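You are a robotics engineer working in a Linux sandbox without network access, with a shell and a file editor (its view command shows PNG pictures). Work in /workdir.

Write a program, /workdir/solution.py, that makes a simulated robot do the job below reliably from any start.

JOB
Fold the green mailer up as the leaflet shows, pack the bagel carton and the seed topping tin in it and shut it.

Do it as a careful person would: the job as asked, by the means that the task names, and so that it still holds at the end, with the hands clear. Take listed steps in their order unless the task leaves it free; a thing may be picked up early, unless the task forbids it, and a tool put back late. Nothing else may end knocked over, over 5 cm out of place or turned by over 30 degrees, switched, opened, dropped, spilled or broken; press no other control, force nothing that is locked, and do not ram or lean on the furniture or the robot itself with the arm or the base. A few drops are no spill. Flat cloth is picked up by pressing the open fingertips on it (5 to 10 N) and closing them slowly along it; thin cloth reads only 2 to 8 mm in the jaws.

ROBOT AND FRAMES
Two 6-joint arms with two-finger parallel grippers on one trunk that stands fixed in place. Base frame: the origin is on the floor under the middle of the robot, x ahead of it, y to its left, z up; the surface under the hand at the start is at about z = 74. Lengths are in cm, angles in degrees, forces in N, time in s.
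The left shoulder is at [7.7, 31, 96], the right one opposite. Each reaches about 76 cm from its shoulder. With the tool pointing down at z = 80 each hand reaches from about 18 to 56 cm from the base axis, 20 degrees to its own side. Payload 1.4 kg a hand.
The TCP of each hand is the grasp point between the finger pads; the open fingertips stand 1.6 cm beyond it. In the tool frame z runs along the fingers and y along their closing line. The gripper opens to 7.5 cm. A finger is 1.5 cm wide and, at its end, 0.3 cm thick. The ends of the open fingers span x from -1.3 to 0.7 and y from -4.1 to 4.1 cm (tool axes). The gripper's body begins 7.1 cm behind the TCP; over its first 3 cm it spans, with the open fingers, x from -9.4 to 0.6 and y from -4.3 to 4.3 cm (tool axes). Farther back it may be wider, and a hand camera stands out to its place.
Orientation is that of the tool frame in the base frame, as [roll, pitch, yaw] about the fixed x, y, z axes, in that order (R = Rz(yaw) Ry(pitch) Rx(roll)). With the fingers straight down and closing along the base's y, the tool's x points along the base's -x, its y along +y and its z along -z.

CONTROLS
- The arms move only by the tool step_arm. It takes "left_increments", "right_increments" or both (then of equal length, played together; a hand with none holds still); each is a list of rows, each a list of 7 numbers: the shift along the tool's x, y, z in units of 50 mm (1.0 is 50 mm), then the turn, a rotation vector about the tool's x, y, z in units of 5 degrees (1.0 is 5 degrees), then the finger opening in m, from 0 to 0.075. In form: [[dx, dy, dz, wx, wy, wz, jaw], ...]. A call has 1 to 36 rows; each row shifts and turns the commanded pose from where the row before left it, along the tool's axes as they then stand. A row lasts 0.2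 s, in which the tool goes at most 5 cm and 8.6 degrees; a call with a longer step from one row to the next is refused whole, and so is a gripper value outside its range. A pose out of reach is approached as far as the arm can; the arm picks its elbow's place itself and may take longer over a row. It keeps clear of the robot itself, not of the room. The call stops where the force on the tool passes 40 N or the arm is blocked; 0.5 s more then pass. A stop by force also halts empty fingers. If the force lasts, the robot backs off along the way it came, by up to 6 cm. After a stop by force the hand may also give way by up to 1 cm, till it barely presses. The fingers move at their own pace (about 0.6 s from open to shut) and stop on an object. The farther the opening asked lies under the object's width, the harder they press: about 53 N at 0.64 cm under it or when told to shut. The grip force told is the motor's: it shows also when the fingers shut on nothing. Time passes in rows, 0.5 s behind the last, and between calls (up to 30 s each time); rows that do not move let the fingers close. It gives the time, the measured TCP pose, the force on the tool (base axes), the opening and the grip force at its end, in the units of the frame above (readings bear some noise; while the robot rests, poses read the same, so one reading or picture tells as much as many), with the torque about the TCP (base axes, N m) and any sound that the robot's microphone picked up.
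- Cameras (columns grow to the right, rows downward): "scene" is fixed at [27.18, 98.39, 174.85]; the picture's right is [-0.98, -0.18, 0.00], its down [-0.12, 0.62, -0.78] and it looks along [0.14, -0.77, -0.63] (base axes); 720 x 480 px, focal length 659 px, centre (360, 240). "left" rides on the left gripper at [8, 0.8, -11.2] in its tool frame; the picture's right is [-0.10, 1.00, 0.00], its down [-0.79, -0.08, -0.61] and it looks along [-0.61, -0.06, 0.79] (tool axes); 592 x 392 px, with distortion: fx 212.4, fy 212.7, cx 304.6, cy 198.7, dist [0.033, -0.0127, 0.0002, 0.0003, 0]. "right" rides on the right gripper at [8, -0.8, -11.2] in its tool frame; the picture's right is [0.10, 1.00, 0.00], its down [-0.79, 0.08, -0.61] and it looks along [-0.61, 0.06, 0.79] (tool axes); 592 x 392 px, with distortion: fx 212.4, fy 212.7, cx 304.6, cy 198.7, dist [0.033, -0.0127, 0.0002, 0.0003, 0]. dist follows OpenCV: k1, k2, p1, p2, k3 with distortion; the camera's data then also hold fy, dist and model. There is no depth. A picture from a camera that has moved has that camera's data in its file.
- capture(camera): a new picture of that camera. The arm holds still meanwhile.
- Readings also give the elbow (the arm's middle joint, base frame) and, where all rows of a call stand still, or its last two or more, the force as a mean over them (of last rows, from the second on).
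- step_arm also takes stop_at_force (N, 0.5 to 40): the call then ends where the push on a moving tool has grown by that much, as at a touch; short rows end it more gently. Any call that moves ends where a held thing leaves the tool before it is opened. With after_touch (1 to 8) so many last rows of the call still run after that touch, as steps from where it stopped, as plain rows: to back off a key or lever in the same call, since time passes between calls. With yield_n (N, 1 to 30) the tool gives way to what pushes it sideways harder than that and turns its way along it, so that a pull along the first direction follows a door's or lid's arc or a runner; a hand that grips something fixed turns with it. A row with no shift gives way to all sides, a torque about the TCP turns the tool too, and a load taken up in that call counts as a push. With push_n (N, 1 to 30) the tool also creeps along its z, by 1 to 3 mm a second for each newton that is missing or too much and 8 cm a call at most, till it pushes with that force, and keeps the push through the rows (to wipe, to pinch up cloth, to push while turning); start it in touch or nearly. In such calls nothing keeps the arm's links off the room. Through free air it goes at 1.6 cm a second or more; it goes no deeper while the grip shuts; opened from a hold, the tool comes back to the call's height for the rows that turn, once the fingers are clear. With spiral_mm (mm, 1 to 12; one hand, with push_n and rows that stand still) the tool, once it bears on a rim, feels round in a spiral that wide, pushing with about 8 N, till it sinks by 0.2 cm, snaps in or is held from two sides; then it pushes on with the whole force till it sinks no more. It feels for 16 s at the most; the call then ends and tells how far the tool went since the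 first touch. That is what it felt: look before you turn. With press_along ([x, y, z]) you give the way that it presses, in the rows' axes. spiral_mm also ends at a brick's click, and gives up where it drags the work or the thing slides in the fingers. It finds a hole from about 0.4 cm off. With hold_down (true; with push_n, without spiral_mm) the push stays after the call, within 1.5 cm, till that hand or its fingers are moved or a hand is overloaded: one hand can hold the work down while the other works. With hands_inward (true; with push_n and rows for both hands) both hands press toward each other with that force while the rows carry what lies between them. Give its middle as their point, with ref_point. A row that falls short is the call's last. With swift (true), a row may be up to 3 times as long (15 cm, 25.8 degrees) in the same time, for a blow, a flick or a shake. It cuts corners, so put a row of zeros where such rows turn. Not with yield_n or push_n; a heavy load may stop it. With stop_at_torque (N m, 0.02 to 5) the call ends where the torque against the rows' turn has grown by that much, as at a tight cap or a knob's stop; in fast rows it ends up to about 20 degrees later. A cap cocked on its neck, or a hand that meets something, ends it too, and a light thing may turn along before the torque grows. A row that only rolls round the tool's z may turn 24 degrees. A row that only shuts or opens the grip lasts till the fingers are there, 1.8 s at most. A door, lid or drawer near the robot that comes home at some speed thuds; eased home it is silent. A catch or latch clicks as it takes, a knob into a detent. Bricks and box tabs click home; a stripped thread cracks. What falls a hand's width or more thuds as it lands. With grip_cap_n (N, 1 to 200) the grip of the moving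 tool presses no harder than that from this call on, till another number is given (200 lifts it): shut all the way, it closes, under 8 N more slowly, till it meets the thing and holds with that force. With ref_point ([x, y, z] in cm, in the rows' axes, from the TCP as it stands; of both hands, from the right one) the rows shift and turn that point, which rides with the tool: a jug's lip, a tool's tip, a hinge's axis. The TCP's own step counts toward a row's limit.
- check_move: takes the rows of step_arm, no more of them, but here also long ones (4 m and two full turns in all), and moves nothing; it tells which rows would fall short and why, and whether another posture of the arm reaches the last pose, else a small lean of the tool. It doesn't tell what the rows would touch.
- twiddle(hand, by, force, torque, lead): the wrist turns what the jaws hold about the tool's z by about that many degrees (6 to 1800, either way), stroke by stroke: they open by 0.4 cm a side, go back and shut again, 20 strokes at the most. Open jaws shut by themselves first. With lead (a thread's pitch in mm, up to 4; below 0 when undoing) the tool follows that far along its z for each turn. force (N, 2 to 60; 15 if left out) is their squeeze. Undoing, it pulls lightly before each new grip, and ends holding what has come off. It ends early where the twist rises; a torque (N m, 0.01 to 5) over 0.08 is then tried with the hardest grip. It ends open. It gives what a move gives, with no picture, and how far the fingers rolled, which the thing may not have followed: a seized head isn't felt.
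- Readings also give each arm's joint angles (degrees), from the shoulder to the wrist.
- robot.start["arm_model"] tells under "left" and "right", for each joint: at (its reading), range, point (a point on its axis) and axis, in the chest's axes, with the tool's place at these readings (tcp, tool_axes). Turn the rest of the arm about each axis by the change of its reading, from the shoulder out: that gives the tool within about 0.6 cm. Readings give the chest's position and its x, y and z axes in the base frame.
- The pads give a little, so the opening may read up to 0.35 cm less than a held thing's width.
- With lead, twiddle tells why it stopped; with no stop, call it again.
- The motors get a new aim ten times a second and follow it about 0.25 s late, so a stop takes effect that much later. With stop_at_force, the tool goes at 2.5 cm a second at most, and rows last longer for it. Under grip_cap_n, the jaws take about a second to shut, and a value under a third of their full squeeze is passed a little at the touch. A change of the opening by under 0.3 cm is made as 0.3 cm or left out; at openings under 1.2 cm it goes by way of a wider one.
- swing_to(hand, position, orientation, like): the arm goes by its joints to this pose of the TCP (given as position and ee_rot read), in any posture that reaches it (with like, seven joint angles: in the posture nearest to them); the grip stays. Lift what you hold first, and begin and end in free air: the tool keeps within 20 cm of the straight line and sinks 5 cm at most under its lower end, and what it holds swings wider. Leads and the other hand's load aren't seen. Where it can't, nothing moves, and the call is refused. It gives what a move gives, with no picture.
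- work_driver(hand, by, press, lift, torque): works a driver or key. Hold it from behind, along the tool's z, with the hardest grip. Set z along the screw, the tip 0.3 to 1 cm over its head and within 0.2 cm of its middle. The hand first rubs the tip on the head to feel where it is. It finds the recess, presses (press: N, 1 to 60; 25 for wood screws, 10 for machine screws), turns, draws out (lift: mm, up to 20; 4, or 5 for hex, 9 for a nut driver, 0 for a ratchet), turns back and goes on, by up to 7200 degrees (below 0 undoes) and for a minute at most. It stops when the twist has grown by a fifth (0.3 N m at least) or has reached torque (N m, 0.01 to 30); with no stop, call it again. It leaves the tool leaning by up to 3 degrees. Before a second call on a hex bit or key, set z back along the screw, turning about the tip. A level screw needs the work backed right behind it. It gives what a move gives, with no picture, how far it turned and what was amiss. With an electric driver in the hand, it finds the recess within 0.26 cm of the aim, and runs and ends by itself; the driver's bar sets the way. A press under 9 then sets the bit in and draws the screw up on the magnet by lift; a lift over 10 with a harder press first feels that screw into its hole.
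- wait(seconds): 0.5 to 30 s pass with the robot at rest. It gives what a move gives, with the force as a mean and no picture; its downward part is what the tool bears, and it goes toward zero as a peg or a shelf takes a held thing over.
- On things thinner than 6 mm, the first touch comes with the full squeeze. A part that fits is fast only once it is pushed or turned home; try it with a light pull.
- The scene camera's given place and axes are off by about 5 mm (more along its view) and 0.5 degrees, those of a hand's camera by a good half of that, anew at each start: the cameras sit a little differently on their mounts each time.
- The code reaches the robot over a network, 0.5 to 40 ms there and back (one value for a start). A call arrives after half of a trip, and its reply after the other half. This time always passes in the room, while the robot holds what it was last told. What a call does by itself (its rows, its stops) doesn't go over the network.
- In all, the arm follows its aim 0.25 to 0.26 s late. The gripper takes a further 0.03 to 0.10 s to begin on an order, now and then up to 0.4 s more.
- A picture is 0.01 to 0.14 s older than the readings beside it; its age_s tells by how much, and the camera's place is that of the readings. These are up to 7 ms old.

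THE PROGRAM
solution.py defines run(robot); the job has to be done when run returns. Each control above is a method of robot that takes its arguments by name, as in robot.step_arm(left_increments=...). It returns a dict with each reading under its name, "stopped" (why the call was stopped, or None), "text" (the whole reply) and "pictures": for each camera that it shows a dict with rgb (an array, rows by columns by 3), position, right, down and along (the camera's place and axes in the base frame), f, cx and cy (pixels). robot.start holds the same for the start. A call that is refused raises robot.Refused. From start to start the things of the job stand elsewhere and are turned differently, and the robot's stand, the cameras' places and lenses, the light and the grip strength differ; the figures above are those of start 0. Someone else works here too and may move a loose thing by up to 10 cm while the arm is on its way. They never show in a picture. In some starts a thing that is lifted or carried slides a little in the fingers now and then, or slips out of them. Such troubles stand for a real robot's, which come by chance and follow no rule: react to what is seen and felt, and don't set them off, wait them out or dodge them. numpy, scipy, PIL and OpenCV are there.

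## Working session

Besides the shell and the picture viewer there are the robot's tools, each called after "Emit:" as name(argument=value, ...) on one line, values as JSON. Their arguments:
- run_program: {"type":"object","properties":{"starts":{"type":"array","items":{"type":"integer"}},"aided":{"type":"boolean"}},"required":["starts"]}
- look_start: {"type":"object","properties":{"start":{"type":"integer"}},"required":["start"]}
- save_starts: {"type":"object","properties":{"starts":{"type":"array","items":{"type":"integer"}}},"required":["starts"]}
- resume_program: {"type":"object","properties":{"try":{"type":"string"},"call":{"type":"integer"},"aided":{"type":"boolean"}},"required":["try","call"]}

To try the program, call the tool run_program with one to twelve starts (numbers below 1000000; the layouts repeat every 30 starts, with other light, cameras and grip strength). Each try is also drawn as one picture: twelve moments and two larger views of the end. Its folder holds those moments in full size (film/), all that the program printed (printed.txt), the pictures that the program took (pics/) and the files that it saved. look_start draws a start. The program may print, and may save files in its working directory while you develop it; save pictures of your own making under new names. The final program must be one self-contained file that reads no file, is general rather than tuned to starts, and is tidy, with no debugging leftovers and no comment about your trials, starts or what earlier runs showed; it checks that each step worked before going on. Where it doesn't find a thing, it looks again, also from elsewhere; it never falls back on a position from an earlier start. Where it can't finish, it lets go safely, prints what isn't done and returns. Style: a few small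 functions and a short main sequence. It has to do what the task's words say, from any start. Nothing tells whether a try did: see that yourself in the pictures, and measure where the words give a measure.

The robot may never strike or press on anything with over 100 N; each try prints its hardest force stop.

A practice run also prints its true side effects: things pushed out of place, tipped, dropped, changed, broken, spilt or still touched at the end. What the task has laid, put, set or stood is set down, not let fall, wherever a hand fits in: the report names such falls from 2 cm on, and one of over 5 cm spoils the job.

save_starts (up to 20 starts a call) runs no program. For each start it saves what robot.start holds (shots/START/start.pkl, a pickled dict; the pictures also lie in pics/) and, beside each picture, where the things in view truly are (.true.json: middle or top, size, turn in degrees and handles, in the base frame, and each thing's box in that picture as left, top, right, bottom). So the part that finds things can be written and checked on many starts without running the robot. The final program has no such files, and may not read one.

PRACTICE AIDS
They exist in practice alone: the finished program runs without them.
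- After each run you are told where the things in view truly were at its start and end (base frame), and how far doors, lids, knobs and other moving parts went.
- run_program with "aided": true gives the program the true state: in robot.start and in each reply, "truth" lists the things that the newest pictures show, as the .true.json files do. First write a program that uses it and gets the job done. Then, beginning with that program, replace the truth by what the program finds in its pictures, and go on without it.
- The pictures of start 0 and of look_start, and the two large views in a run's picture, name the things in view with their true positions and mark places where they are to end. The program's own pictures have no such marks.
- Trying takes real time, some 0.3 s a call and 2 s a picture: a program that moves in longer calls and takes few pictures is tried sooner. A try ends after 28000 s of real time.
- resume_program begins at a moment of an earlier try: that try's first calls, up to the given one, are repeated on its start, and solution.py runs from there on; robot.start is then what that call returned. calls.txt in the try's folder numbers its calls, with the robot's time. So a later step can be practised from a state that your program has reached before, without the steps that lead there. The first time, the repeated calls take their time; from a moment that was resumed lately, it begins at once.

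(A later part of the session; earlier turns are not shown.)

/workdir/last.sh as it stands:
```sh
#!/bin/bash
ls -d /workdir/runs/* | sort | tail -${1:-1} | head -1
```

```bash
cd /workdir && cat $(./last.sh)/log.txt | cut -c1-200 | head -70
```

```text
194  R(8.7 -0.0 2.7) e(-0.2 0.1 0.2) F(5 -3 1) j0.9 M(39.7 -2.6 -91)  
195  R(8.7 -0.0 2.7) e(-0.2 0.1 0.1) F(1 -1 2) j3.0 M(39.7 -2.5 -91) rwt=88  
196  R(17.9 -2.9 11.9) e(-0.1 0.1 -0.1) F(-4 4 -1) j3.0   
197  L(-9.0 -1.5 8.3) e(-0.2 -0.5 -0.7) F(-2 -1 -4) j0.0 bw=89 liw=90 lwt=89  
199  L(-5.0 5.5 12.6) e(0.0 -0.3 -0.4) F(-2 -3 1) j5.0   
200  L(-5.0 5.7 12.6) e(0.0 -0.2 -0.4) F(-0 -0 2) j0.2 bw=90 row=90  
202  R(11.8 8.5 12.7) e(0.0 0.7 -0.3) F(1 -1 -1) j7.0 M(39.5 -2.6 -92) lfe=90 rlw=17  
203  R(4.7 5.5 12.3) e(0.3 -0.4 -0.7) F(1 -5 -2) j1.1 M(39.8 -2.7 -91) riw=91 rlw=170  
204  R(4.7 5.5 12.4) e(0.3 -0.4 -0.6) F(1 -4 0) j0.8 M(39.7 -2.7 -91) rlw=172  
205  R(4.7 5.5 12.4) e(0.3 -0.4 -0.6) F(1 -5 0) j0.8   
207  L(-5.1 5.6 12.5) e(0.1 -0.3 -0.5) F(-1 -4 -0) j4.0 M(39.8 -2.5 -93)  
208  L(-18.0 5.6 15.0) e(-0.0 -0.1 0.0) F(5 -9 -1) j4.0 fw=89 rfe=90  
209  L(-12.2 8.4 12.9) e(-0.4 0.6 -0.1) F(-1 -3 -1) j7.0 M(39.1 -2.2 -91 tilt1) llw=16 low=90  
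210  L(-5.3 5.9 12.3) e(-0.8 0.1 -0.7) F(-3 -3 -1) j1.1 M(40.0 -2.2 -94) liw=90 llw=169  
211  L(-5.3 5.8 12.2) e(-0.8 -0.1 -0.8) F(-3 -5 -0) j0.7 M(40.0 -2.5 -92) llw=172  
212  L(-5.3 5.8 12.2) e(-0.8 -0.1 -0.8) F(-4 -3 0) j0.7   
214  R(4.5 5.5 12.5) e(0.2 -0.1 -0.5) F(2 0 0) j2.5 M(40.3 -2.9 -88) rlw=156  
215  R(14.0 3.1 13.8) e(-0.0 -0.1 -0.2) F(-3 -8 -0) j7.4 M(40.1 -3.1 -88) rlw=103  
217  L(-4.9 5.6 12.5) e(-0.3 -0.1 -0.5) F(-1 -3 -0) j2.5 M(40.9 -3.6 -91) lfe=90 llw=142  
218  L(-14.0 3.0 13.7) e(0.0 -0.2 -0.3) F(1 1 -2) j7.4 M(40.8 -3.9 -90) llw=101 rfe=90  
```

```bash
cd /workdir && ls && wc -l src/* && cat mk.sh last.sh && cat src/a_head.py src/b_arm.py
```

```text
__pycache__
dry.py
film.py
kin.py
last.sh
lib0.py
mk.sh
offline.py
pics
runs
shots
solution.py
src
start0
t_body.py
t_cal.py
t_cal2.py
t_cal3.py
t_cal4.py
t_cal5.py
t_cal6.py
t_cal7.py
t_cal8.py
t_coll.py
t_d1.py
t_plan.py
tmp
tools.py
vis0.py
   48 src/a_head.py
  196 src/b_arm.py
  191 src/c_flat.py
   66 src/dev.py
  277 src/e_moves.py
   19 src/survey.py
    9 src/x0.py
   17 src/x1.py
   31 src/x2.py
  854 total
#!/bin/bash
cd /workdir/src; cat a_head.py b_arm.py c_flat.py dev.py "$@" > ../solution.py; python3 -m py_compile ../solution.py
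#!/bin/bash
ls -d /workdir/runs/* | sort | tail -${1:-1} | head -1
"""Folds a roll-end mailer from its flat blank, packs a carton and a tin in it and shuts it.

Lengths are in cm, angles in degrees.  Points on the mailer are (u, v, w): u to the right along
the front wall, v from the front wall to the back wall, w up, from the middle of its floor.
"""
import cv2
import numpy as np
from scipy.ndimage import map_coordinates
from scipy.spatial.transform import Rotation

TABLE = 74.0
X, Y, Z = np.eye(3)
RAD = np.pi / 180


class Trouble(Exception):
    """The job cannot go on."""


def unit(a):
    a = np.asarray(a, float)
    return a / (np.linalg.norm(a, axis=-1, keepdims=True) + 1e-12)


def turn(axis, degrees):
    x, y, z = unit(axis)
    k = np.array([[0, -z, y], [z, 0, -x], [-y, x, 0]])
    return np.eye(3) + np.sin(degrees * RAD) * k + (1 - np.cos(degrees * RAD)) * k @ k


def rotation(vector):
    return turn(vector, np.linalg.norm(vector))


def rotvec(matrix):
    return cv2.Rodrigues(matrix)[0].ravel() / RAD


def frame(z, x):
    """Tool axes with the fingers along z and the camera side as near to x as can be."""
    z = unit(z)
    x = unit(x - z * (z @ x))
    return np.c_[x, np.cross(z, x), z]


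def wrap(degrees):
    return (degrees + 180) % 360 - 180


# ---------------------------------------------------------------- arms

JOINTS = [0, 1, 3, 4, 5, 6]
FRICTION = np.array([0.4, 0.72, 0.55, 0.62, 0.55, 0.5])    # lag of each moving joint, degrees
BACKLASH = np.array([0.16, 0.04, 0, 0.04, 0.07, 0.09])    # the unread part of that lag
STIFFNESS = np.array([80, 80, 80, 10, 10, 10]) * RAD      # N m per degree
SAG = np.array([0, 0.05, 0.07, 0.36, 0.35, 0])            # unread give, degrees per N m
MASSES = np.array([1.2, 1.0, 0.45, 0.4, 0.7])
HOME = np.array([0, 28, 119, 31, 90, 0.0])                # posture in which the read position is right
USUAL_OFFSET = np.array([0, -0.6, -0.1, 0, 0, 0])
TIP = np.array([0.1, 0.0, 1.6])                           # end of the shut fingers, tool axes


class Arm:
    """Kinematics of one arm, with the errors of its readings as far as they are known."""

    def __init__(self, side, start):
        model, chest = start["arm_model"][side], np.array(start["chest position"])
        self.side, self.sign = side, 1 if side == "right" else -1
        self.at = np.array(model["at"])[JOINTS]
        self.low, self.high = np.array(model["range"])[JOINTS].T + [[2.0], [-2.0]]
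        self.points = np.array(model["point"])[JOINTS] + chest
        self.axes = unit(np.array(model["axis"])[JOINTS])
        self.tcp = np.array(model["tcp"]) + chest
        self.tool = Rotation.from_matrix(np.array(model["tool_axes"]).T).as_matrix()
        self.lead = np.zeros(6)
        self.correct(np.zeros(6))
        self.read(start)
        self.aim, self.command = self.q.copy(), self.reading
        self.jaw = min(start[side + "_grip_width"], 7.5)

    def chain(self, q):
        """Tool place and axes, and each joint's point and axis."""
        r, t, points, axes = np.eye(3), np.zeros(3), [], []
        for point, axis, angle in zip(self.points, self.axes, q - self.at):
            points.append(r @ point + t)
            axes.append(r @ axis)
            r = r @ turn(axis, angle)
            t = points[-1] - r @ point
        return r @ self.tcp + t, r @ self.tool, np.array(points), np.array(axes)

    def error(self, q):
        """True joint angles less the read ones."""
        p, r, points, axes = self.chain(q)
        centres = np.vstack([(points[1:4] + points[2:5]) / 2, points[5], p + r @ [-4, 0, -8]])
        moment = np.cumsum((centres * MASSES[:, None])[::-1], 0)[::-1]
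        lever = moment - np.cumsum(MASSES[::-1])[::-1, None] * points[1:]
        torque = -0.0981 * (lever[:, 1] * axes[1:, 0] - lever[:, 0] * axes[1:, 1])
        return self.offset + SAG * np.r_[0, torque]

    def correct(self, offset):
        self.offset = USUAL_OFFSET + offset
        self.shift = self.chain(HOME)[0] - self.chain(HOME + self.error(HOME))[0]

    def jacobian(self, q, point):
        """Shift of a point on the tool and turn of the tool for a degree of each joint."""
        _, _, points, axes = self.chain(q)
        return np.vstack([np.cross(axes, point - points).T * RAD, axes.T])

    def solve(self, p, r, q, bounded=True):
        """Joint angles near q that put the model's tool at a pose, and by how far they miss."""
        for _ in range(25):
            now, axes_now, points, axes = self.chain(q)
            miss = np.r_[p - now, 0.25 * rotvec(r @ axes_now.T)]
            if np.linalg.norm(miss) < 0.005:
                break
            j = np.vstack([np.cross(axes, now - points).T * RAD, 0.25 * axes.T])
            step = j.T @ np.linalg.solve(j @ j.T + 1e-4 * np.eye(6), miss)
            q = q + step * min(1, 25 / np.abs(step).max())
            if bounded:
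                q = np.clip(q, self.low, self.high)
        return q, np.linalg.norm(miss)

    def joints_for(self, tip, r, near):
        """Readings at which the fingertips truly are at a pose."""
        q, miss = self.solve(tip - r @ TIP - self.shift, r, near + self.offset)
        return np.clip(q - self.error(q - self.offset), self.low, self.high), miss

    def pose(self, q=None):
        """True place of the fingertips and true tool axes."""
        q = self.q if q is None else q
        p, r, _, _ = self.chain(q + self.error(q))
        return p + r @ TIP + self.shift, r

    def read(self, reply):
        r = Rotation.from_euler("xyz", reply[self.side + "_ee_rot"], degrees=True).as_matrix()
        self.reading = np.array(reply[self.side + "_position"]), r
        rough = np.array(reply[self.side + "_joint angles"])[JOINTS]
        self.q = self.solve(*self.reading, rough, bounded=False)[0] - BACKLASH * np.sign(self.lead)
        self.force = np.array(reply[self.side + "_force"])
        self.width = reply[self.side + "_grip_width"]

    def facing(self, tip, pitch, roll=0):
        """Tool axes leaning out from the shoulder by pitch, the camera on the shoulder's side."""
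        out = unit((tip - self.points[0]) * [1, 1, 0])
        return frame(out * np.sin(pitch * RAD) - Z * np.cos(pitch * RAD), -out - Z * 1e-3) @ turn(Z, roll)


class Hands:
    """Moves both arms along fingertip paths, making up for their friction and their errors."""

    def __init__(self, robot):
        self.robot = robot
        self.left, self.right = Arm("left", robot.start), Arm("right", robot.start)
        self.arms = self.left, self.right
        self.heard = ""

    def line(self, arm, waypoints, speed=4.0, spin=7.0):
        """Joint rows through waypoints (tip, axes[, jaw[, force]]), in straight lines."""
        q, jaw0, rows = arm.aim, arm.jaw, []
        p0, r0 = arm.pose(q)
        for p, r, *rest in waypoints:
            jaw = jaw0 if not rest or rest[0] is None else rest[0]
            force = rest[1] if len(rest) > 1 else None
            swing = rotvec(r @ r0.T)
            n = max(1, int(np.ceil(max(np.linalg.norm(p - p0) / speed, np.linalg.norm(swing) / spin, abs(jaw - jaw0) / 2) - 0.01)))
            for k in np.arange(1, n + 1) / n:
                q, miss = arm.joints_for(p0 + k * (p - p0), rotation(k * swing) @ r0, q)
                if miss > 0.3:
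                    note(f"MISS {arm.side} {miss:.1f} at {p0 + k * (p - p0)} q {q}")
                rows.append((q, jaw0 + k * (jaw - jaw0), force))
            p0, r0, jaw0 = p, r, jaw
        return rows

    def swing(self, arm, tip, r, jaw=None):
        """Joint rows straight through joint space to a pose."""
        goal, miss = arm.joints_for(tip, r, np.r_[arm.aim[0], 30, 90, 40, 90, 0])
        if miss > 0.3:
            note(f"MISS swing {arm.side} {miss:.1f} at {tip} q {goal}")
        n = int(np.abs(goal - arm.aim).max() / 5) + 1
        return [(arm.aim + (goal - arm.aim) * k / n, arm.jaw if jaw is None else jaw, None) for k in range(1, n + 1)]

    def play(self, plans, **options):
        """Runs joint rows {arm: [(q, jaw, force)]}; the shorter plan waits at its end."""
        poses = {}
        for arm, rows in plans.items():
            poses[arm], at = [], arm.q.copy()
            for q, jaw, force in rows:
                moving = np.abs(q - at) > 0.08
                arm.lead = np.where(moving, np.sign(q - at) * FRICTION, arm.lead)
                at = np.where(moving, q, at)
                goal = q + arm.lead
                if force is not None:
                    goal = goal + np.asarray(force) @ arm.jacobian(q, arm.pose(q)[0])[:3] / RAD / 100 / STIFFNESS
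                poses[arm].append((*arm.chain(np.clip(goal, arm.low - 1, arm.high + 1))[:2], jaw))
                arm.aim, arm.jaw = q, jaw
        self.send(poses, **options)

    def send(self, poses, **options):
        rows = {arm: [] for arm in poses}
        for i in range(max(map(len, poses.values()))):
            goals = {arm: path[min(i, len(path) - 1)] for arm, path in poses.items()}
            n = 1 + int(max(max(np.linalg.norm(p - arm.command[0]) / 4.8,
                                np.linalg.norm(rotvec(arm.command[1].T @ r)) / 8.3) for arm, (p, r, _) in goals.items()))
            for arm, (p, r, jaw) in goals.items():
                p0, r0 = arm.command
                spin = rotvec(r0.T @ r) / n
                for k in range(n):
                    shift = (r0 @ rotation(k * spin)).T @ (p - p0) / n
                    rows[arm].append([*map(float, shift / 5), *map(float, spin / 5), float(jaw) / 100])
                arm.command = p, r
        for i in range(0, max(map(len, rows.values())), 36):
            reply = self.robot.step_arm(**{arm.side + "_increments": r[i:i + 36] for arm, r in rows.items()}, **options)
            for arm in self.arms:
                arm.read(reply)
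            self.heard += reply["text"]
            trace(self, reply, list(poses))
            if reply["stopped"] or "out of reach" in reply["text"]:
                for arm in self.arms:
                    arm.command, arm.aim = arm.reading, arm.q.copy()
                if "left the tool" in (reply["stopped"] or ""):
                    return
                raise Trouble("stopped")

    def go(self, arm, *waypoints, **pace):
        self.play({arm: self.line(arm, waypoints, **pace)})

    def grip(self, arm, jaw, cap=200):
        """Opens or shuts the fingers where they are and gives the opening that they came to."""
        arm.jaw, before = jaw, np.inf
        while abs(arm.width - before) > 0.1:
            before = arm.width
            self.send({arm: [(*arm.command, jaw)]}, grip_cap_n=cap)
            if arm.width < jaw + 0.5:
                break
        return arm.width

    def settle(self, *arms, within=0.15):
        """Repeats the last aim until the fingertips are there."""
        for _ in range(3):
            off = [a for a in arms if np.linalg.norm(a.pose()[0] - a.pose(a.aim)[0]) > within]
            if not off:
                break
            self.play({a: [(a.aim, a.jaw, None)] for a in off})
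```

```bash
cd /workdir && cat src/e_moves.py
```

```text
# ---------------------------------------------------------------- moves in the mailer's frame

FRONT, BACK, SIDE, EAR, WALL = -5.65, 5.66, 9.32, 9.0, 6.3


def polar(radius, degrees):
    return radius * np.cos(degrees * RAD), radius * np.sin(degrees * RAD)


def raised(v, degrees):
    """The turn of the front or back wall about its crease."""
    return np.array([0, v, CARD / 2]), turn(X, np.sign(v) * degrees)


class Bench:
    """Fingertip moves in the mailer's frame, with u toward the moving arm's own side."""

    def __init__(self, hands, eyes, pose):
        self.hands, self.eyes, self.pose = hands, eyes, np.array(pose, float)

    def way(self, arm, at, lean=0, pitch=0, roll=0, jaw=0, finger=0, force=None, fold=None):
        """A waypoint.  The fingers point to the middle by lean and to the back by pitch; roll turns
        the camera from the front to the arm's side; finger 1 or -1 puts that one fingertip there;
        fold (a point and a turn) carries all this along with a panel."""
        origin, axes = place_of(self.pose)
        axes = axes * [arm.sign, 1, 1]
        r = turn(Y, lean) @ turn(X, pitch) @ turn(Z, roll) @ frame(-Z, -Y)
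        tip = np.array(at, float) - finger * jaw / 2 * r[:, 1]
        if fold:
            tip, r = fold[0] + fold[1] @ (tip - fold[0]), fold[1] @ r
        return origin + axes @ tip, axes @ r * [1, arm.sign, 1], jaw, None if force is None else axes @ force

    def rows(self, arm, points, speed=4.0, **style):
        """Joint rows through points, each (u, v, w) or (u, v, w, {changes of style from here on})."""
        ways = []
        for point in points:
            style.update(*point[3:])
            ways.append(self.way(arm, point[:3], **style))
        return self.hands.line(arm, ways, speed)

    def go(self, arm, *points, grip=None, **style):
        if len(points) > 1 and 'go' in DEV: return DEV['go'](arm, *points, grip=grip, **style)  # dev
        self.hands.play({arm: self.rows(arm, points, **style)}, **({"grip_cap_n": grip} if grip else {}))

    def press(self, arm, u, v, force=20, jaw=7, **style):
        """Holds the card down with both fingertips."""
        self.go(arm, (u, v, 3), (u, v, 1), (u, v, 0.1), *[(u, v, CARD, dict(force=-k * force * Z)) for k in (0.3, 0.6, 1)],
                jaw=jaw, **style)

    def rise(self, arm, by=6):
        p, r = arm.pose()
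        self.hands.go(arm, (p, r), (p + Z, r), (p + by * Z, r))


class Flap:
    """A panel that lies flat: a point on its hinge, the way it points (X or -Y) and its length."""

    def __init__(self, u, v, out, length, gap=0.8, **style):
        self.hinge, self.out, self.length, self.gap = np.array([u, v, 0.0]), out, length, gap
        self.tilt, self.style = ("lean", dict(finger=-1)) if out[0] else ("pitch", dict(finger=1, roll=90))
        self.style.update(style)

    def at(self, angle, beyond=0, up=0, push=0, down=0, lift=0, tilt=None, **style):
        ray, onward = (self.out * np.cos(a * RAD) + Z * np.sin(a * RAD) for a in (angle, angle + 90))
        changes = dict(force=lift * onward - push * ray - down * Z, **style, **({} if tilt is None else {self.tilt: tilt}))
        return (*(self.hinge + (self.length + beyond) * ray + up * Z), changes)


def peel(bench, arm, flap):
    """Lifts a flat panel by friction on its edge, far enough for it to stay ajar."""
    at = flap.at
    bench.go(arm, at(0, 1.2, 3, tilt=10), at(0, 1.0, 1), at(0, 0.9, 0.4), at(0, 0.8), at(0, 0.7, down=2), at(0, 0.3, push=1, down=2),
             at(0, push=2, down=2), at(0, push=4, down=2), at(0, push=4, down=1), jaw=7, **flap.style)
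    bench.go(arm, at(2, push=4, tilt=10), at(7, push=4), at(15, push=4, tilt=6), at(25, push=4, tilt=0), at(35, push=3, tilt=-5),
             at(42, push=3, tilt=-8), at(42, 1.0), at(30, 2.0, tilt=5), jaw=7, **flap.style)


def slip_under(flap, tilt, **style):
    at = flap.at
    low = flap.gap / 2
    return (at(15, 2, tilt=tilt, **style), at(0, 1.3, low + 0.6), at(0, 0.8, low), at(0, 0.2, low), at(1, -0.2, low),
            at(8, -0.6, low / 2), at(20, -1.0))


def crease(bench, arm, flap, tilt, to=171):
    """Gets under a panel that is ajar and presses it right over, so that it springs back to upright."""
    at = flap.at
    bench.go(arm, *slip_under(flap, tilt), *[at(angle, -1.4) for angle in (35, 55, 75, 95, 115, 135, 155)],
             at(to - 6, -1.4, 0.2), at(to, -1.4, 0.2), at(to, -1.4, 0.1), **flap.style)
    bench.go(arm, at(150, -1.4, tilt=tilt), at(120, -1.2), at(90, -0.8), at(70, 0), at(70, 3), **flap.style)


def lift_by_ear(bench, arm, ear):
    """Takes hold of the front wall's ear, which is ajar, and lifts the wall until it stays ajar too."""
    at, style = ear.at, dict(ear.style, pitch=5)
    bench.go(arm, *slip_under(ear, 32, jaw=3), at(35, -1.8), at(58, -2.4), at(58, -2.6, jaw=1.5), at(58, -2.6, jaw=0),
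             at(58, -2.6), at(58, -2.6), grip=15, **style)
    bench.go(arm, *[at(58, -2.6, tilt=32, fold=raised(FRONT, angle)) for angle in (10, 20, 30, 40, 46, 46)], **style)
    bench.go(arm, at(58, -2.6, tilt=32, fold=raised(FRONT, 30)), at(50, -2.6, fold=raised(FRONT, 20)), at(45, -2.6, jaw=3, finger=0),
             at(45, -2.6), at(45, 2.5), grip=200, **style)


def crease_front_ear(bench, arm):
    """Sweeps the ear of the standing front wall round and pinches it flat against the wall."""
    def at(angle, radius=3.3, w=2.8, **style):
        u, v = polar(radius, angle)
        return EAR + u, FRONT + v, w, style
    style = dict(lean=35, pitch=-5, roll=90, jaw=7, finger=-1)
    bench.go(arm, at(-75, 4, 9, jaw=0), at(-75, 4), at(-60), at(-40), at(-20, jaw=2), at(0, jaw=4), at(20, jaw=7),
             *[at(angle) for angle in range(40, 141, 20)], **style)
    bench.go(arm, at(150, jaw=5), at(160, jaw=3), at(170, jaw=1.5), at(174, jaw=0.8), at(174), at(174), **style)
    bench.go(arm, at(160, jaw=3), at(130, jaw=6), at(90), at(60), at(60, w=9), **style)


def start_front_wall(bench, by=62):
    """Holds the front wall down and lifts the rest by the standing back ear, which leaves the wall ajar."""
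    left, right = bench.hands.arms
    bench.press(left, 5, -8.6, 16, jaw=3, lean=20, roll=90)
    grasp = EAR, 8.2, 2.2
    bench.go(right, (EAR, 8, 9), grasp, pitch=8, jaw=4.5)
    bench.hands.grip(right, 0, 12)
    lifts = [(*grasp, dict(fold=raised(FRONT, -a), pitch=8 - a / 2, force=f * Z))
             for a, f in ((5, 1), (15, 2), (35, 2), (by, 2), (by, 2), (28, 0), (15, 0), (4, 0), (0, 0))]
    bench.go(right, *lifts[:6])
    bench.go(left, (5, -8.6, 0.5), (5, -10, 2), (5, -13, 6), jaw=3, lean=20, roll=90)
    bench.go(right, *lifts[6:])
    bench.hands.grip(right, 4)
    bench.rise(right)


def crease_front_wall(bench):
    """Pushes the front wall, which is ajar, up and right over, so that it springs back to upright."""
    left, right = bench.hands.arms
    bench.go(right, (17, 2, 10), lean=10, pitch=10, roll=20)
    bench.press(left, 2, 6.4, 22, lean=30, roll=90)
    front = Flap(3.5, FRONT, -Y, 6.05, lean=8, pitch=27)
    at = front.at
    bench.go(right, (14, -10, 9, dict(pitch=10)), at(30, 3, tilt=27), at(15, 1.5), at(6, 0.4), at(18, 0, -1.3),
             *[at(angle, 0, -1.3, lift=lift, push=0.5) for angle, lift in ((25, 1), (35, 2), (45, 3), (60, 3), (75, 3))],
             *[at(angle, -1.2, lift=3, lean=angle / 9) for angle in (90, 110, 130, 150)],
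             at(163, -1.2, 0.2), at(170, -1.2, 0.2), at(172, -1.2, 0.1), at(172, -1.2, 0.1), **front.style)
    for _ in range(3):
        bench.go(right, at(150, -1.2, lean=17), at(120, -1.2), at(90, -0.8), at(70, 0), **front.style)
        if bench.angle('front wall', 99) > 83:
            break
        bench.go(right, *[at(angle, -1.2, lift=3, lean=angle / 9) for angle in (90, 110, 130, 150)],
                 at(163, -1.2, 0.2), *[at(170, -1.2, 0.2)] * 8, **front.style)
    bench.go(right, at(70, 3), **front.style)


def hold_front_wall(bench, arm):
    """Pinches the standing front wall and presses it down on the table."""
    grasp = 5, FRONT - 0.4, 3.8
    bench.go(arm, (5, FRONT - 0.4, 10), grasp, (*grasp, dict(jaw=0)), grasp, grasp, (*grasp, dict(force=-6 * Z)), (*grasp, dict(force=-12 * Z)),
             lean=30, pitch=6, roll=90, jaw=4, grip=200)


def aside(bench, arm, by=5, **style):
    """Lifts the hand clear and takes it out to its own side."""
    bench.rise(arm, by)
    bench.go(arm, (20, -2, 14), **dict(dict(lean=15, pitch=15, roll=60, jaw=4), **style))


def let_go(bench, arm, jaw=4):
    bench.hands.go(arm, arm.pose())
    bench.hands.grip(arm, jaw)


def back_ear(bench, arm, other):
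    bench.go(other, (5, 2, 9), lean=30, roll=90, jaw=7)
    bench.press(other, 5, 2, 18, lean=30, roll=90)
    ear = Flap(EAR, 8.7, X, 4.95, pitch=10)
    bench.go(arm, (17, 8, 10), lean=10, pitch=10, jaw=7, finger=-1)
    bench.look(arm)
    for _ in range(4):
        peel(bench, arm, ear)
        if bench.angle(arm.side + ' back ear', 99) > 8:
            break
    crease(bench, arm, ear, 32)
    aside(bench, arm, 2)
    aside(bench, other, 8)


def on_back_ear(angle, along, out, pitch, down=0, **style):
    """The fingertips on the back wall's standing ear, with the wall at that angle."""
    return EAR, BACK + along, CARD / 2 + out, dict(fold=raised(BACK, angle), pitch=pitch, force=-down * Z, **style)


def raise_back_wall(bench):
    """Turns the back wall up by its ears: halfway with the right hand, the rest with the left."""
    hands = bench.hands
    left, right = hands.arms
    bench.go(right, (EAR + 2, 7, 11, dict(pitch=6)), on_back_ear(0, 3, 8, 5), on_back_ear(0, 3, 2.8, 5), jaw=4)
    hands.grip(right, 0)
    bench.go(right, *[on_back_ear(angle, 3, 2.8, 5, 2) for angle in (8, 20, 32, 43, 43)])
    bench.go(left, (EAR + 2, 4, 12, dict(pitch=6)), on_back_ear(42, 7.3, 7.8, -38), on_back_ear(42, 3.3, 2.8, -38), jaw=4)
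    hands.grip(left, 0)
    let_go(bench, right)
    bench.go(right, (EAR, 2, 9), (18, -3, 12, dict(pitch=30)), pitch=45, jaw=4)
    bench.go(left, *[on_back_ear(angle, 3.3, 2.8, -38, 4) for angle in (55, 68, 80, 89, 89)])


def roll_side(bench, arm, other, hold, pitch):
    """Raises a side wall and rolls its inner half over the ears.  The other hand pinches the mailer at hold."""
    side = Flap(SIDE, 0, X, 12.9, lean=45, pitch=25, finger=1)
    at = side.at

    def tip_up(degrees):
        style = dict(fold=(SIDE * X, turn(Y, degrees)), force=-4 * Z * (degrees == 0))
        bench.go(other, (*hold, style), hold, pitch=pitch)

    def over(angle, lean, jaw=7.4):
        u, w = polar(4.6, angle)
        force = np.array([-w, 0, u]) / 2
        return 8.85 + u, 0, 6.6 + w, dict(lean=lean, pitch=36, jaw=jaw, force=force)
    bench.go(arm, at(0, 3, 6), at(0, 2.5, 1), **side.style)
    tip_up(7)
    bench.go(arm, at(0, 1, 0.7), at(0, -0.6, 0.7), at(6, -0.5, 0.3), **side.style)
    tip_up(0)
    bench.go(arm, *[at(angle, -0.4, -1.3 * np.cos(angle * RAD), lift=1) for angle in (20, 32, 45)],
             at(58, -1.3, lift=1, pitch=32, lean=38), at(72, -1.5, lift=1, lean=30, jaw=3), at(86, -1.7, lift=1, lean=24, jaw=7.4),
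             at(98, -1.7, lift=1, lean=20), speed=1.5, **side.style)
    bench.go(arm, over(120, 18), over(140, 14), over(160, 10), over(180, 8), over(200, 8, 7), over(222, 5, 5), over(242, 2, 3.4),
             over(255, 0, 2.4), over(266, 0, 1.6), speed=0.9, **side.style)


def lock_side(bench, arm):
    """Squeezes the rolled wall until its tabs are over their slots and strokes it down until they click."""
    hands = bench.hands
    hands.heard = ""
    hands.grip(arm, 0)
    for cap in (8, 6, 10, 5):
        bench.go(arm, (EAR, 0, 2.4), pitch=36)
        hands.grip(arm, 2)
        bench.go(arm, (EAR, 0, 2.4), jaw=2, pitch=36)
        hands.grip(arm, 0, cap)
        bench.go(arm, *[(EAR, 0, w, dict(force=-f * Z)) for w, f in ((2.4, 8), (2.3, 14), (2.1, 17), (1.9, 19), (1.9, 19))], pitch=36)
        if "click" in hands.heard:
            break
    else:
        raise Trouble(f"the {arm.side} wall's tabs have not clicked")
    let_go(bench, arm, 2.6)
    bench.go(arm, (EAR, -2, 5), (EAR, -3, 9), jaw=2.6, pitch=36)
    bench.go(arm, (8.8, -1, 9), (8.8, -1, 7.3), *[(8.8, -1, 6.6, dict(force=-f * Z)) for f in (5, 12, 20, 20, 0)], (8.8, -1, 9), pitch=15, roll=90)


def hold_side(bench, arm):
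    bench.go(arm, (EAR, -3, 9), (EAR, -2, 5), (EAR, 0, 2.6), jaw=3, pitch=36)
    bench.hands.grip(arm, 0)


WING, LID = 8.22, 10.97
BESIDE = dict(lean=60, pitch=0, roll=90)


def hold_lid(bench, arm):
    """Pinches the standing lid from the side, over its flat wing."""
    bench.go(arm, (18, 0, 16), (18, BACK, 15), (10, BACK + 0.2, 14), (5, BACK + 0.2, 13), jaw=5, **BESIDE)
    bench.hands.grip(arm, 0)


def crease_wing(bench, arm):
    """Sweeps a wing of the standing lid round and pinches it flat against the lid."""
    def at(angle, radius=3.8, **style):
        u, v = polar(radius, angle)
        return WING + u, BACK - v, 13, style
    style = dict(BESIDE, jaw=7, finger=1)
    bench.go(arm, (18, 0, 16, dict(jaw=2)), (18, BACK + 2.5, 14), at(-35, 4.5), at(-15), at(0, jaw=4), at(20, jaw=7), speed=2.5, **style)
    bench.go(arm, *[at(angle) for angle in range(40, 141, 20)], at(150, jaw=5), at(160, jaw=3), at(170, jaw=1.5), at(174, jaw=1.2),
             speed=1, **style)
    bench.hands.grip(arm, 0)


def leave_lid(bench, arm):
    bench.hands.grip(arm, 2.5)
    bench.go(arm, (4.6, BACK - 1.5, 13, dict(jaw=5)), (6, BACK - 2.5, 13, dict(jaw=7.4)), (9, BACK - 2.5, 13), (14, BACK - 2.5, 14), speed=1.5, **BESIDE)
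```

```bash
cd /workdir && cat src/c_flat.py src/survey.py src/dev.py src/x0.py src/x1.py
```

```text
# ---------------------------------------------------------------- the blank

CARD = 0.3
HALF = [(0, -10.9), (0.75, -11.2), (1.05, -11.95), (9.0, -11.95), (9.0, -11.7), (11.8, -11.55), (14.25, -10.25),
        (14.25, -6.4), (13.9, -5.9), (15.63, -5.75), (15.63, -5.4), (22.45, -5.1), (22.45, 5.1), (15.63, 5.4),
        (15.63, 5.75), (13.9, 5.9), (14.25, 6.4), (14.25, 10.25), (11.8, 11.55), (9.0, 11.75), (8.4, 12.2),
        (9.5, 12.55), (10.7, 13.2), (11.8, 14.2), (12.8, 15.5), (13.65, 17.0), (13.65, 20.25), (8.22, 22.25),
        (8.22, 22.93), (7.8, 22.93), (7.8, 26.6), (7.65, 27.37), (7.21, 28.01), (6.57, 28.45), (5.8, 28.6)]
OUTLINE = np.array(HALF + [(-u, v) for u, v in HALF[:0:-1]])


def along_edges(polygon, step=0.5):
    """Points on a counter-clockwise polygon's longer sides, and the outward normals there."""
    points, normals = [], []
    for a, b in zip(polygon, np.roll(polygon, -1, 0)):
        length = np.linalg.norm(b - a)
        if length > 0.9:
            n, d = max(1, int((length - 0.5) / step)), (b - a) / length
            for k in range(n):
                points.append([*(a + d * (0.25 + (k + 0.5) / n * (length - 0.5))), 0])
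                normals.append([d[1], -d[0], 0])
    return np.array(points), np.array(normals)


RIM, RIM_NORMALS = along_edges(OUTLINE)


class View:
    """A picture with its camera; the camera's pose follows the calibration."""

    def __init__(self, name, picture, arm):
        self.name, self.picture, self.arm = name, picture, arm
        self.given = np.array(picture["position"]), np.array([picture[k] for k in ("right", "down", "along")]).T
        self.place, self.axes = self.given
        smooth = cv2.GaussianBlur(picture["rgb"].astype(np.float32), (0, 0), 0.7)
        self.rgb, self.red = smooth, smooth[..., 0].copy()
        self.green = (smooth @ np.float32([-0.6, 1, -0.4])) / (smooth.sum(-1) + 30)
        if arm:
            p, r = arm.reading
            self.q, self.given = arm.q.copy(), (r.T @ (self.place - p) - TIP, r.T @ self.axes)

    def correct(self, errors):
        """Places the camera by the shift and turn of its mount; gives how all the errors move it."""
        place, axes = self.given[0] + errors[-6:-3], rotation(errors[-3:]) @ self.given[1]
        if not self.arm:
            self.place, self.axes = place, axes
            return np.eye(6)
        arm = self.arm
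        tip, r = arm.pose(self.q)
        self.place, self.axes = tip + r @ place, r @ axes
        joints = arm.jacobian(self.q + arm.offset, self.place - arm.shift)
        joints[:3] -= arm.jacobian(HOME, arm.chain(HOME)[0])[:3]
        return np.hstack([joints, np.kron(np.eye(2), r)])

    def project(self, points):
        d, c = (points - self.place) @ self.axes, self.picture
        xy = d[..., :2] / np.maximum(d[..., 2:], 1e-3)
        if "dist" in c:
            r2 = np.minimum((xy ** 2).sum(-1, keepdims=True), 3.2)
            xy = xy * (1 + c["dist"][0] * r2 + c["dist"][1] * r2 ** 2)
        return xy * [c["f"], c.get("fy", c["f"])] + [c["cx"] - 0.5, c["cy"] - 0.5]

    def sample(self, image, pixels):
        return map_coordinates(image, [pixels[..., 1], pixels[..., 0]], order=1, cval=np.nan)

    def find_edges(self, pixels, normals, reach):
        """How far along each normal green card gives way to something lighter, NaN where nowhere."""
        s = np.arange(-reach - 4, reach + 4.01, 0.5)
        line = pixels[:, None] + s[:, None] * normals[:, None]
        green, red = self.sample(self.green, line), self.sample(self.red, line)
        rise = red[:, 10:-6] - red[:, 6:-10]
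        fits = (green[:, :-16] > 0.055) & (green[:, 16:] < 0.04) & (red[:, 16:] > 1.5 * red[:, :-16])
        score = np.nan_to_num(np.where(fits, rise / (red[:, 16:] + 1), 0)) * (1 - 0.3 * np.abs(s[8:-8]) / reach)
        i, best = np.arange(len(pixels)), score.argmax(1)
        j = best.clip(1, score.shape[1] - 2)
        a, b, c = rise[i, j - 1], rise[i, j], rise[i, j + 1]
        found = s[8:-8][j] + 0.5 * np.clip(0.5 * (a - c) / np.minimum(a - 2 * b + c, -1e-6), -1, 1)
        return np.where((score[i, best] > 0.12) & (j == best), found, np.nan)


def place_of(pose):
    """Origin and axes of the mailer's frame for (x, y, yaw)."""
    return np.array([pose[0], pose[1], TABLE]), turn(Z, pose[2])


def spot_blank(views):
    """Rough (x, y, yaw) of the flat blank: its outline matched to a plan view of the table."""
    xs, ys = np.arange(-15, 110, 1.0), np.arange(-80, 80, 1.0)
    grid = np.stack([*np.meshgrid(xs, ys), np.full((len(ys), len(xs)), TABLE)], -1)
    vote = 0
    for view in views:
        pixels = view.project(grid)
        green, red = view.sample(view.green, pixels), view.sample(view.red, pixels)
        vote = vote + (green > 0.055) * 1.0 - ((green < 0.03) & (red > 80)) * 1.0
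    best = (-np.inf,)
    for yaw in range(-180, 180, 4):
        shape = np.zeros((71, 71), np.float32)
        corners = (OUTLINE @ turn(Z, yaw)[:2, :2].T + 35) * 16
        cv2.fillPoly(shape, [corners.round().astype(np.int32)], 1.0, shift=4)
        shape = 2 * shape - cv2.dilate(shape, np.ones((5, 5)))
        match = cv2.matchTemplate(np.clip(vote, -1, 1).astype(np.float32), shape, cv2.TM_CCORR)
        row, column = np.unravel_index(match.argmax(), match.shape)
        best = max(best, (match.max(), xs[column + 35], ys[row + 35], yaw))
    return np.array(best[1:]), best[0]


def rim_equations(view, pose, reach):
    """Edge misses of the flat blank in a view, and how the camera's shift and turn change them."""
    origin, axes = place_of(pose)
    points, normals = origin + RIM @ axes.T, RIM_NORMALS @ axes.T
    points[:, 2] += CARD * (((view.place - points) * normals).sum(1) < 0)
    pixels = view.project(points)
    slope = np.stack([view.project(points + 0.01 * e) - pixels for e in np.eye(3)], 1) / 0.01
    tangent = np.einsum("ni,nij->nj", np.cross(Z, normals), slope)
    across = unit(tangent[:, ::-1] * [1, -1])
    across *= np.sign(np.einsum("ni,nij,nj->n", normals, slope, across))[:, None]
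    miss = view.find_edges(pixels, across, reach)
    seen = np.isfinite(miss)
    pull = np.einsum("nij,nj->ni", slope, across)[seen]
    return miss[seen], -np.hstack([pull, np.cross(points[seen] - view.place, pull) * RAD])


class Eyes:
    """Takes pictures and keeps the errors of the arms and cameras, measured on the flat blank."""

    SLOTS = {"left": slice(0, 12), "right": slice(12, 24), "scene": slice(24, 30)}
    SPREAD = np.array([0.5, 0.5, 0.5, 3, 2, 3, 0.3, 0.3, 0.3, 0.35, 0.35, 0.35] * 2 + [0.6] * 3 + [0.5] * 3)
    PLAY = {"scene": np.array([0.03] * 3 + [0.02] * 3), "hand": np.array([0.06] * 3 + [0.13] * 3)}

    def __init__(self, hands):
        self.hands, self.errors, self.records = hands, np.zeros(30), []

    def take(self, name):
        picture = self.hands.robot.capture(camera=name)["pictures"][name]
        view = View(name, picture, getattr(self.hands, name, None))
        view.correct(self.errors[self.SLOTS[name]])
        keep(view)
        return view

    def lock_on(self, view, pose, spread):
        """Moves the view's camera until the blank's outline fits; gives the fit's weight, or None."""
        total, prior = np.zeros(6), np.diag(1 / np.repeat(spread, 3) ** 2)
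        for reach in (30, 20, 12, 8, 4, 3, 3):
            miss, slope = rim_equations(view, pose, reach)
            if len(miss) < 40:
                return None
            step, scale = np.zeros(6), reach / 5
            for _ in range(4):
                weight = 1 / (scale ** 2 + (miss - slope @ step) ** 2)
                normal = slope.T @ (slope * weight[:, None])
                step = np.linalg.solve(normal + prior, slope.T @ (weight * miss) - prior @ total)
            total += step
            view.place, view.axes = view.place + step[:3], rotation(step[3:]) @ view.axes
        return normal / 3 if np.median(np.abs(miss - slope @ step)) < 0.5 else None

    def calibrate(self, views, pose):
        """Fits the errors and the flat blank's pose to these views and to all earlier ones."""
        group = []
        for view in views:
            weight = self.lock_on(view, pose, (1.5, 3.0))
            if weight is not None:
                origin, axes = place_of(pose)
                noise = np.linalg.inv(weight + 1e-6 * np.eye(6)) + np.diag(self.PLAY["hand" if view.arm else "scene"] ** 2)
                group.append((view, axes.T @ (view.place - origin), axes.T @ view.axes, np.linalg.inv(noise)))
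        if not group:
            return None
        self.records.append((np.array(pose, float), group))
        for _ in range(4):
            size = 30 + 3 * len(self.records)
            normal = np.diag(np.r_[1 / self.SPREAD ** 2, np.full(size - 30, 1e-3)])
            right = np.r_[-self.errors / self.SPREAD ** 2, np.zeros(size - 30)]
            for i, (at, records) in enumerate(self.records):
                origin, axes = place_of(at)
                for view, place, tilt, weight in records:
                    slope = np.zeros((6, size))
                    slope[:, self.SLOTS[view.name]] = view.correct(self.errors[self.SLOTS[view.name]])
                    slope[:, 30 + 3 * i:33 + 3 * i] = -np.c_[np.eye(6)[:, :2], np.r_[np.cross(Z, axes @ place) * RAD, Z]]
                    miss = np.r_[origin + axes @ place - view.place, rotvec(axes @ tilt @ view.axes.T)]
                    weight = weight / (1 + miss @ weight @ miss / 40)
                    normal += slope.T @ weight @ slope
                    right += slope.T @ weight @ miss
            step = np.linalg.solve(normal, right)
            self.errors += step[:30]
            for i, (at, _) in enumerate(self.records):
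                at += step[30 + 3 * i:33 + 3 * i]
            for arm in self.hands.arms:
                arm.correct(self.errors[self.SLOTS[arm.side]][:6])
        note(f"calibrated on {len(group)}/{len(views)}", self.records[-1][0], self.errors)
        return self.records[-1][0].copy()

def survey(hands, eyes):
    hands.play({a: hands.swing(a, np.array([22, -a.sign * 42, 92.]), a.facing(np.array([22, -a.sign * 42, 92.]), 10), 0) for a in hands.arms})
    views = [eyes.take('scene')]
    pose, score = spot_blank(views); note('spot', pose, score)
    c = place_of(pose)[0]
    for dx, dy, up, pitch, roll in [(-8, 22, 14, 25, 0), (4, 24, 10, 10, 60), (0, 16, 12, 35, -50), (-10, 16, 8, 15, 10)]:
        plans = {}
        for a in hands.arms:
            p = c + [dx, -a.sign * dy, up]
            plans[a] = hands.swing(a, p, a.facing(p, pitch, roll * a.sign))
        hands.play(plans)
        views += [eyes.take(a.side) for a in hands.arms]
    return eyes.calibrate(views, pose)
def run(robot):
    digest(robot.start)
    try: main(robot)
    except Trouble as e: note('TROUBLE', e)
    finally: finish()
def lean(d, deg, x): return frame(unit(d) * np.sin(deg * RAD) - Z * np.cos(deg * RAD), x)


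import pickle, time, os, io, copy
np.set_printoptions(precision=2, suppress=True, linewidth=250)
LOG = open('log.txt', 'w')
DEV = dict(n=0, truth={}, origin=None, views=[], dyn=[], states={}, bench=None, slow=False, fresh=set(), last='')
def note(*a): print(*a, file=LOG, flush=True)
def digest(reply):
    if 'truth' not in reply: return ''
    o = []
    for t in reply['truth']:
        DEV['truth'][t['name']] = t
        if t['name'] == 'green mailer':
            o.insert(0, 'M(%.1f %.1f %.0f%s)' % (*t['centre'][:2], t['yaw'], ' tilt%d' % t['tilt'] if t['tilt'] else ''))
        elif abs(t.get('now', 0)) > 1.4: o.append(''.join(w[0] for w in t['name'].split()[2:]) + '=%.0f' % t['now'])
    o = o[:1] + sorted(o[1:]); s = ' '.join(x for x in o if x not in DEV['fresh']); DEV['fresh'] = set(o)
    return s
def local(p):
    pose = DEV['origin'] if DEV['bench'] is None else DEV['bench'].pose
    if pose is None: return p
    o, r = place_of(pose); return (p - o) @ r
def fmt(a, d=1): return '(' + ' '.join('%.*f' % (d, x) for x in a) + ')'
def snapshot():
    b = DEV['bench']
    if b is not None and b.eyes is not None and hasattr(b.eyes, 'errors'):
        DEV['states'][DEV['n']] = copy.deepcopy(dict(arms=[a.__dict__ for a in b.hands.arms], errors=b.eyes.errors,
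                                                     bench={k: v for k, v in b.__dict__.items() if k not in ('hands', 'eyes')}))
def trace(hands, reply, arms):
    DEV['n'] += 1
    s = ''
    for a in arms:
        p = a.pose()[0]; e = local(p) - local(a.pose(a.aim)[0])
        s += f" {a.side[0].upper()}{fmt(local(p))} e{fmt(e)} F{fmt(local(a.force) - local(0 * X), 0)} j{a.width:.1f}"
    extra = [l for l in reply['text'].split('\n') if not l.startswith(('time_s', 'left_', 'right_', 'chest', 'left joints', 'right joints', 'stops so far', 'stopped')) or any(k in l.lower() for k in ('click', 'sound', 'hear', 'thud', 'snap'))]
    note(DEV['n'], s, digest(reply), reply['stopped'] or '', extra or '')
    snapshot()
def keep(view):
    DEV['n'] += 1
    DEV['views'].append(dict(n=DEV['n'], name=view.name, picture=view.picture, place=view.place, axes=view.axes, truth=dict(DEV['truth'])))
    snapshot()
def true_pose():
    m = DEV['truth']['green mailer']; return np.array([*m['centre'][:2], m['yaw']])
def restore(robot, run, n):
    """bench as it was after call n of a run"""
    if isinstance(n, str):
        data = pickle.load(open(f'/workdir/runs/{run}/{n}.pkl', 'rb')); data['bench'] = dict(pose=data['rest'][0]); n = data['n']
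    else: data = pickle.load(open(f'/workdir/runs/{run}/dev.pkl', 'rb'))['states'][n]
    hands = Hands.__new__(Hands); hands.robot = robot; hands.heard = ''; arms = []
    for d in data['arms']:
        a = Arm.__new__(Arm); a.__dict__.update(d); arms.append(a)
    hands.left, hands.right = hands.arms = tuple(arms)
    eyes = Eyes(hands); eyes.errors = data['errors']; DEV['n'] = n; note(digest(robot.start))
    b = DEV['bench'] = Bench(hands, eyes, data['bench']['pose']); b.__dict__.update(data['bench']); snapshot()
    return b
def finish():
    pickle.dump(dict(views=DEV['views'], states=DEV['states']), open('dev.pkl', 'wb'))
def ang(n): return DEV['truth'].get('green mailer ' + n, {}).get('now')
def fin(arm, finger):
    p, r = arm.pose(); return local(p + finger * arm.width / 2 * r[:, 1] * arm.sign)
def slow(b, on=True):
    def go(arm, *points, **style):
        for p in points:
            Bench.go(b, arm, p, **style); style.update(*p[3:])
    if on: DEV['go'] = go
    else: DEV.pop('go', None)
def sync(b): b.pose = true_pose()
def main(robot): steps(restore(robot, *FROM))
def dry(b): return hasattr(b.hands, 'log')
def look(b, *arms):
    if dry(b): return
    for a in arms: b.eyes.take(a.side)
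    if not arms: b.eyes.take('scene')
    sync(b)
Bench.look = look
Bench.angle = lambda b, name, default=0: default if dry(b) else ang(name)
FROM = '057_start1', 193
def steps(b):
    hands = b.hands; L, R = hands.arms
    if dry(b): hold_side(b, R); b.go(L, (9, -3, 9), pitch=36)
    let_go(b, R, 3)
    b.go(R, (EAR, -2, 5), (EAR, -3, 9), (18, -3, 12), jaw=3, pitch=36)
    b.go(L, (8.8, -1, 9), (8.8, -1, 7.3), *[(8.8, -1, 6.6, dict(force=-f * Z)) for f in (5, 12, 20, 20, 0)], (8.8, -1, 9), pitch=15, roll=90)
    b.look(L)
    hold_lid(b, L)
    b.look(R)
    crease_wing(b, R)
    b.look(R)
    hands.grip(L, 4); b.go(L, (10, BACK, 14), (18, BACK, 15), jaw=4, **BESIDE)
    crease_wing(b, L)
    b.look(L)
    leave_lid(b, R); b.look(R)
    leave_lid(b, L); b.look(L)
```

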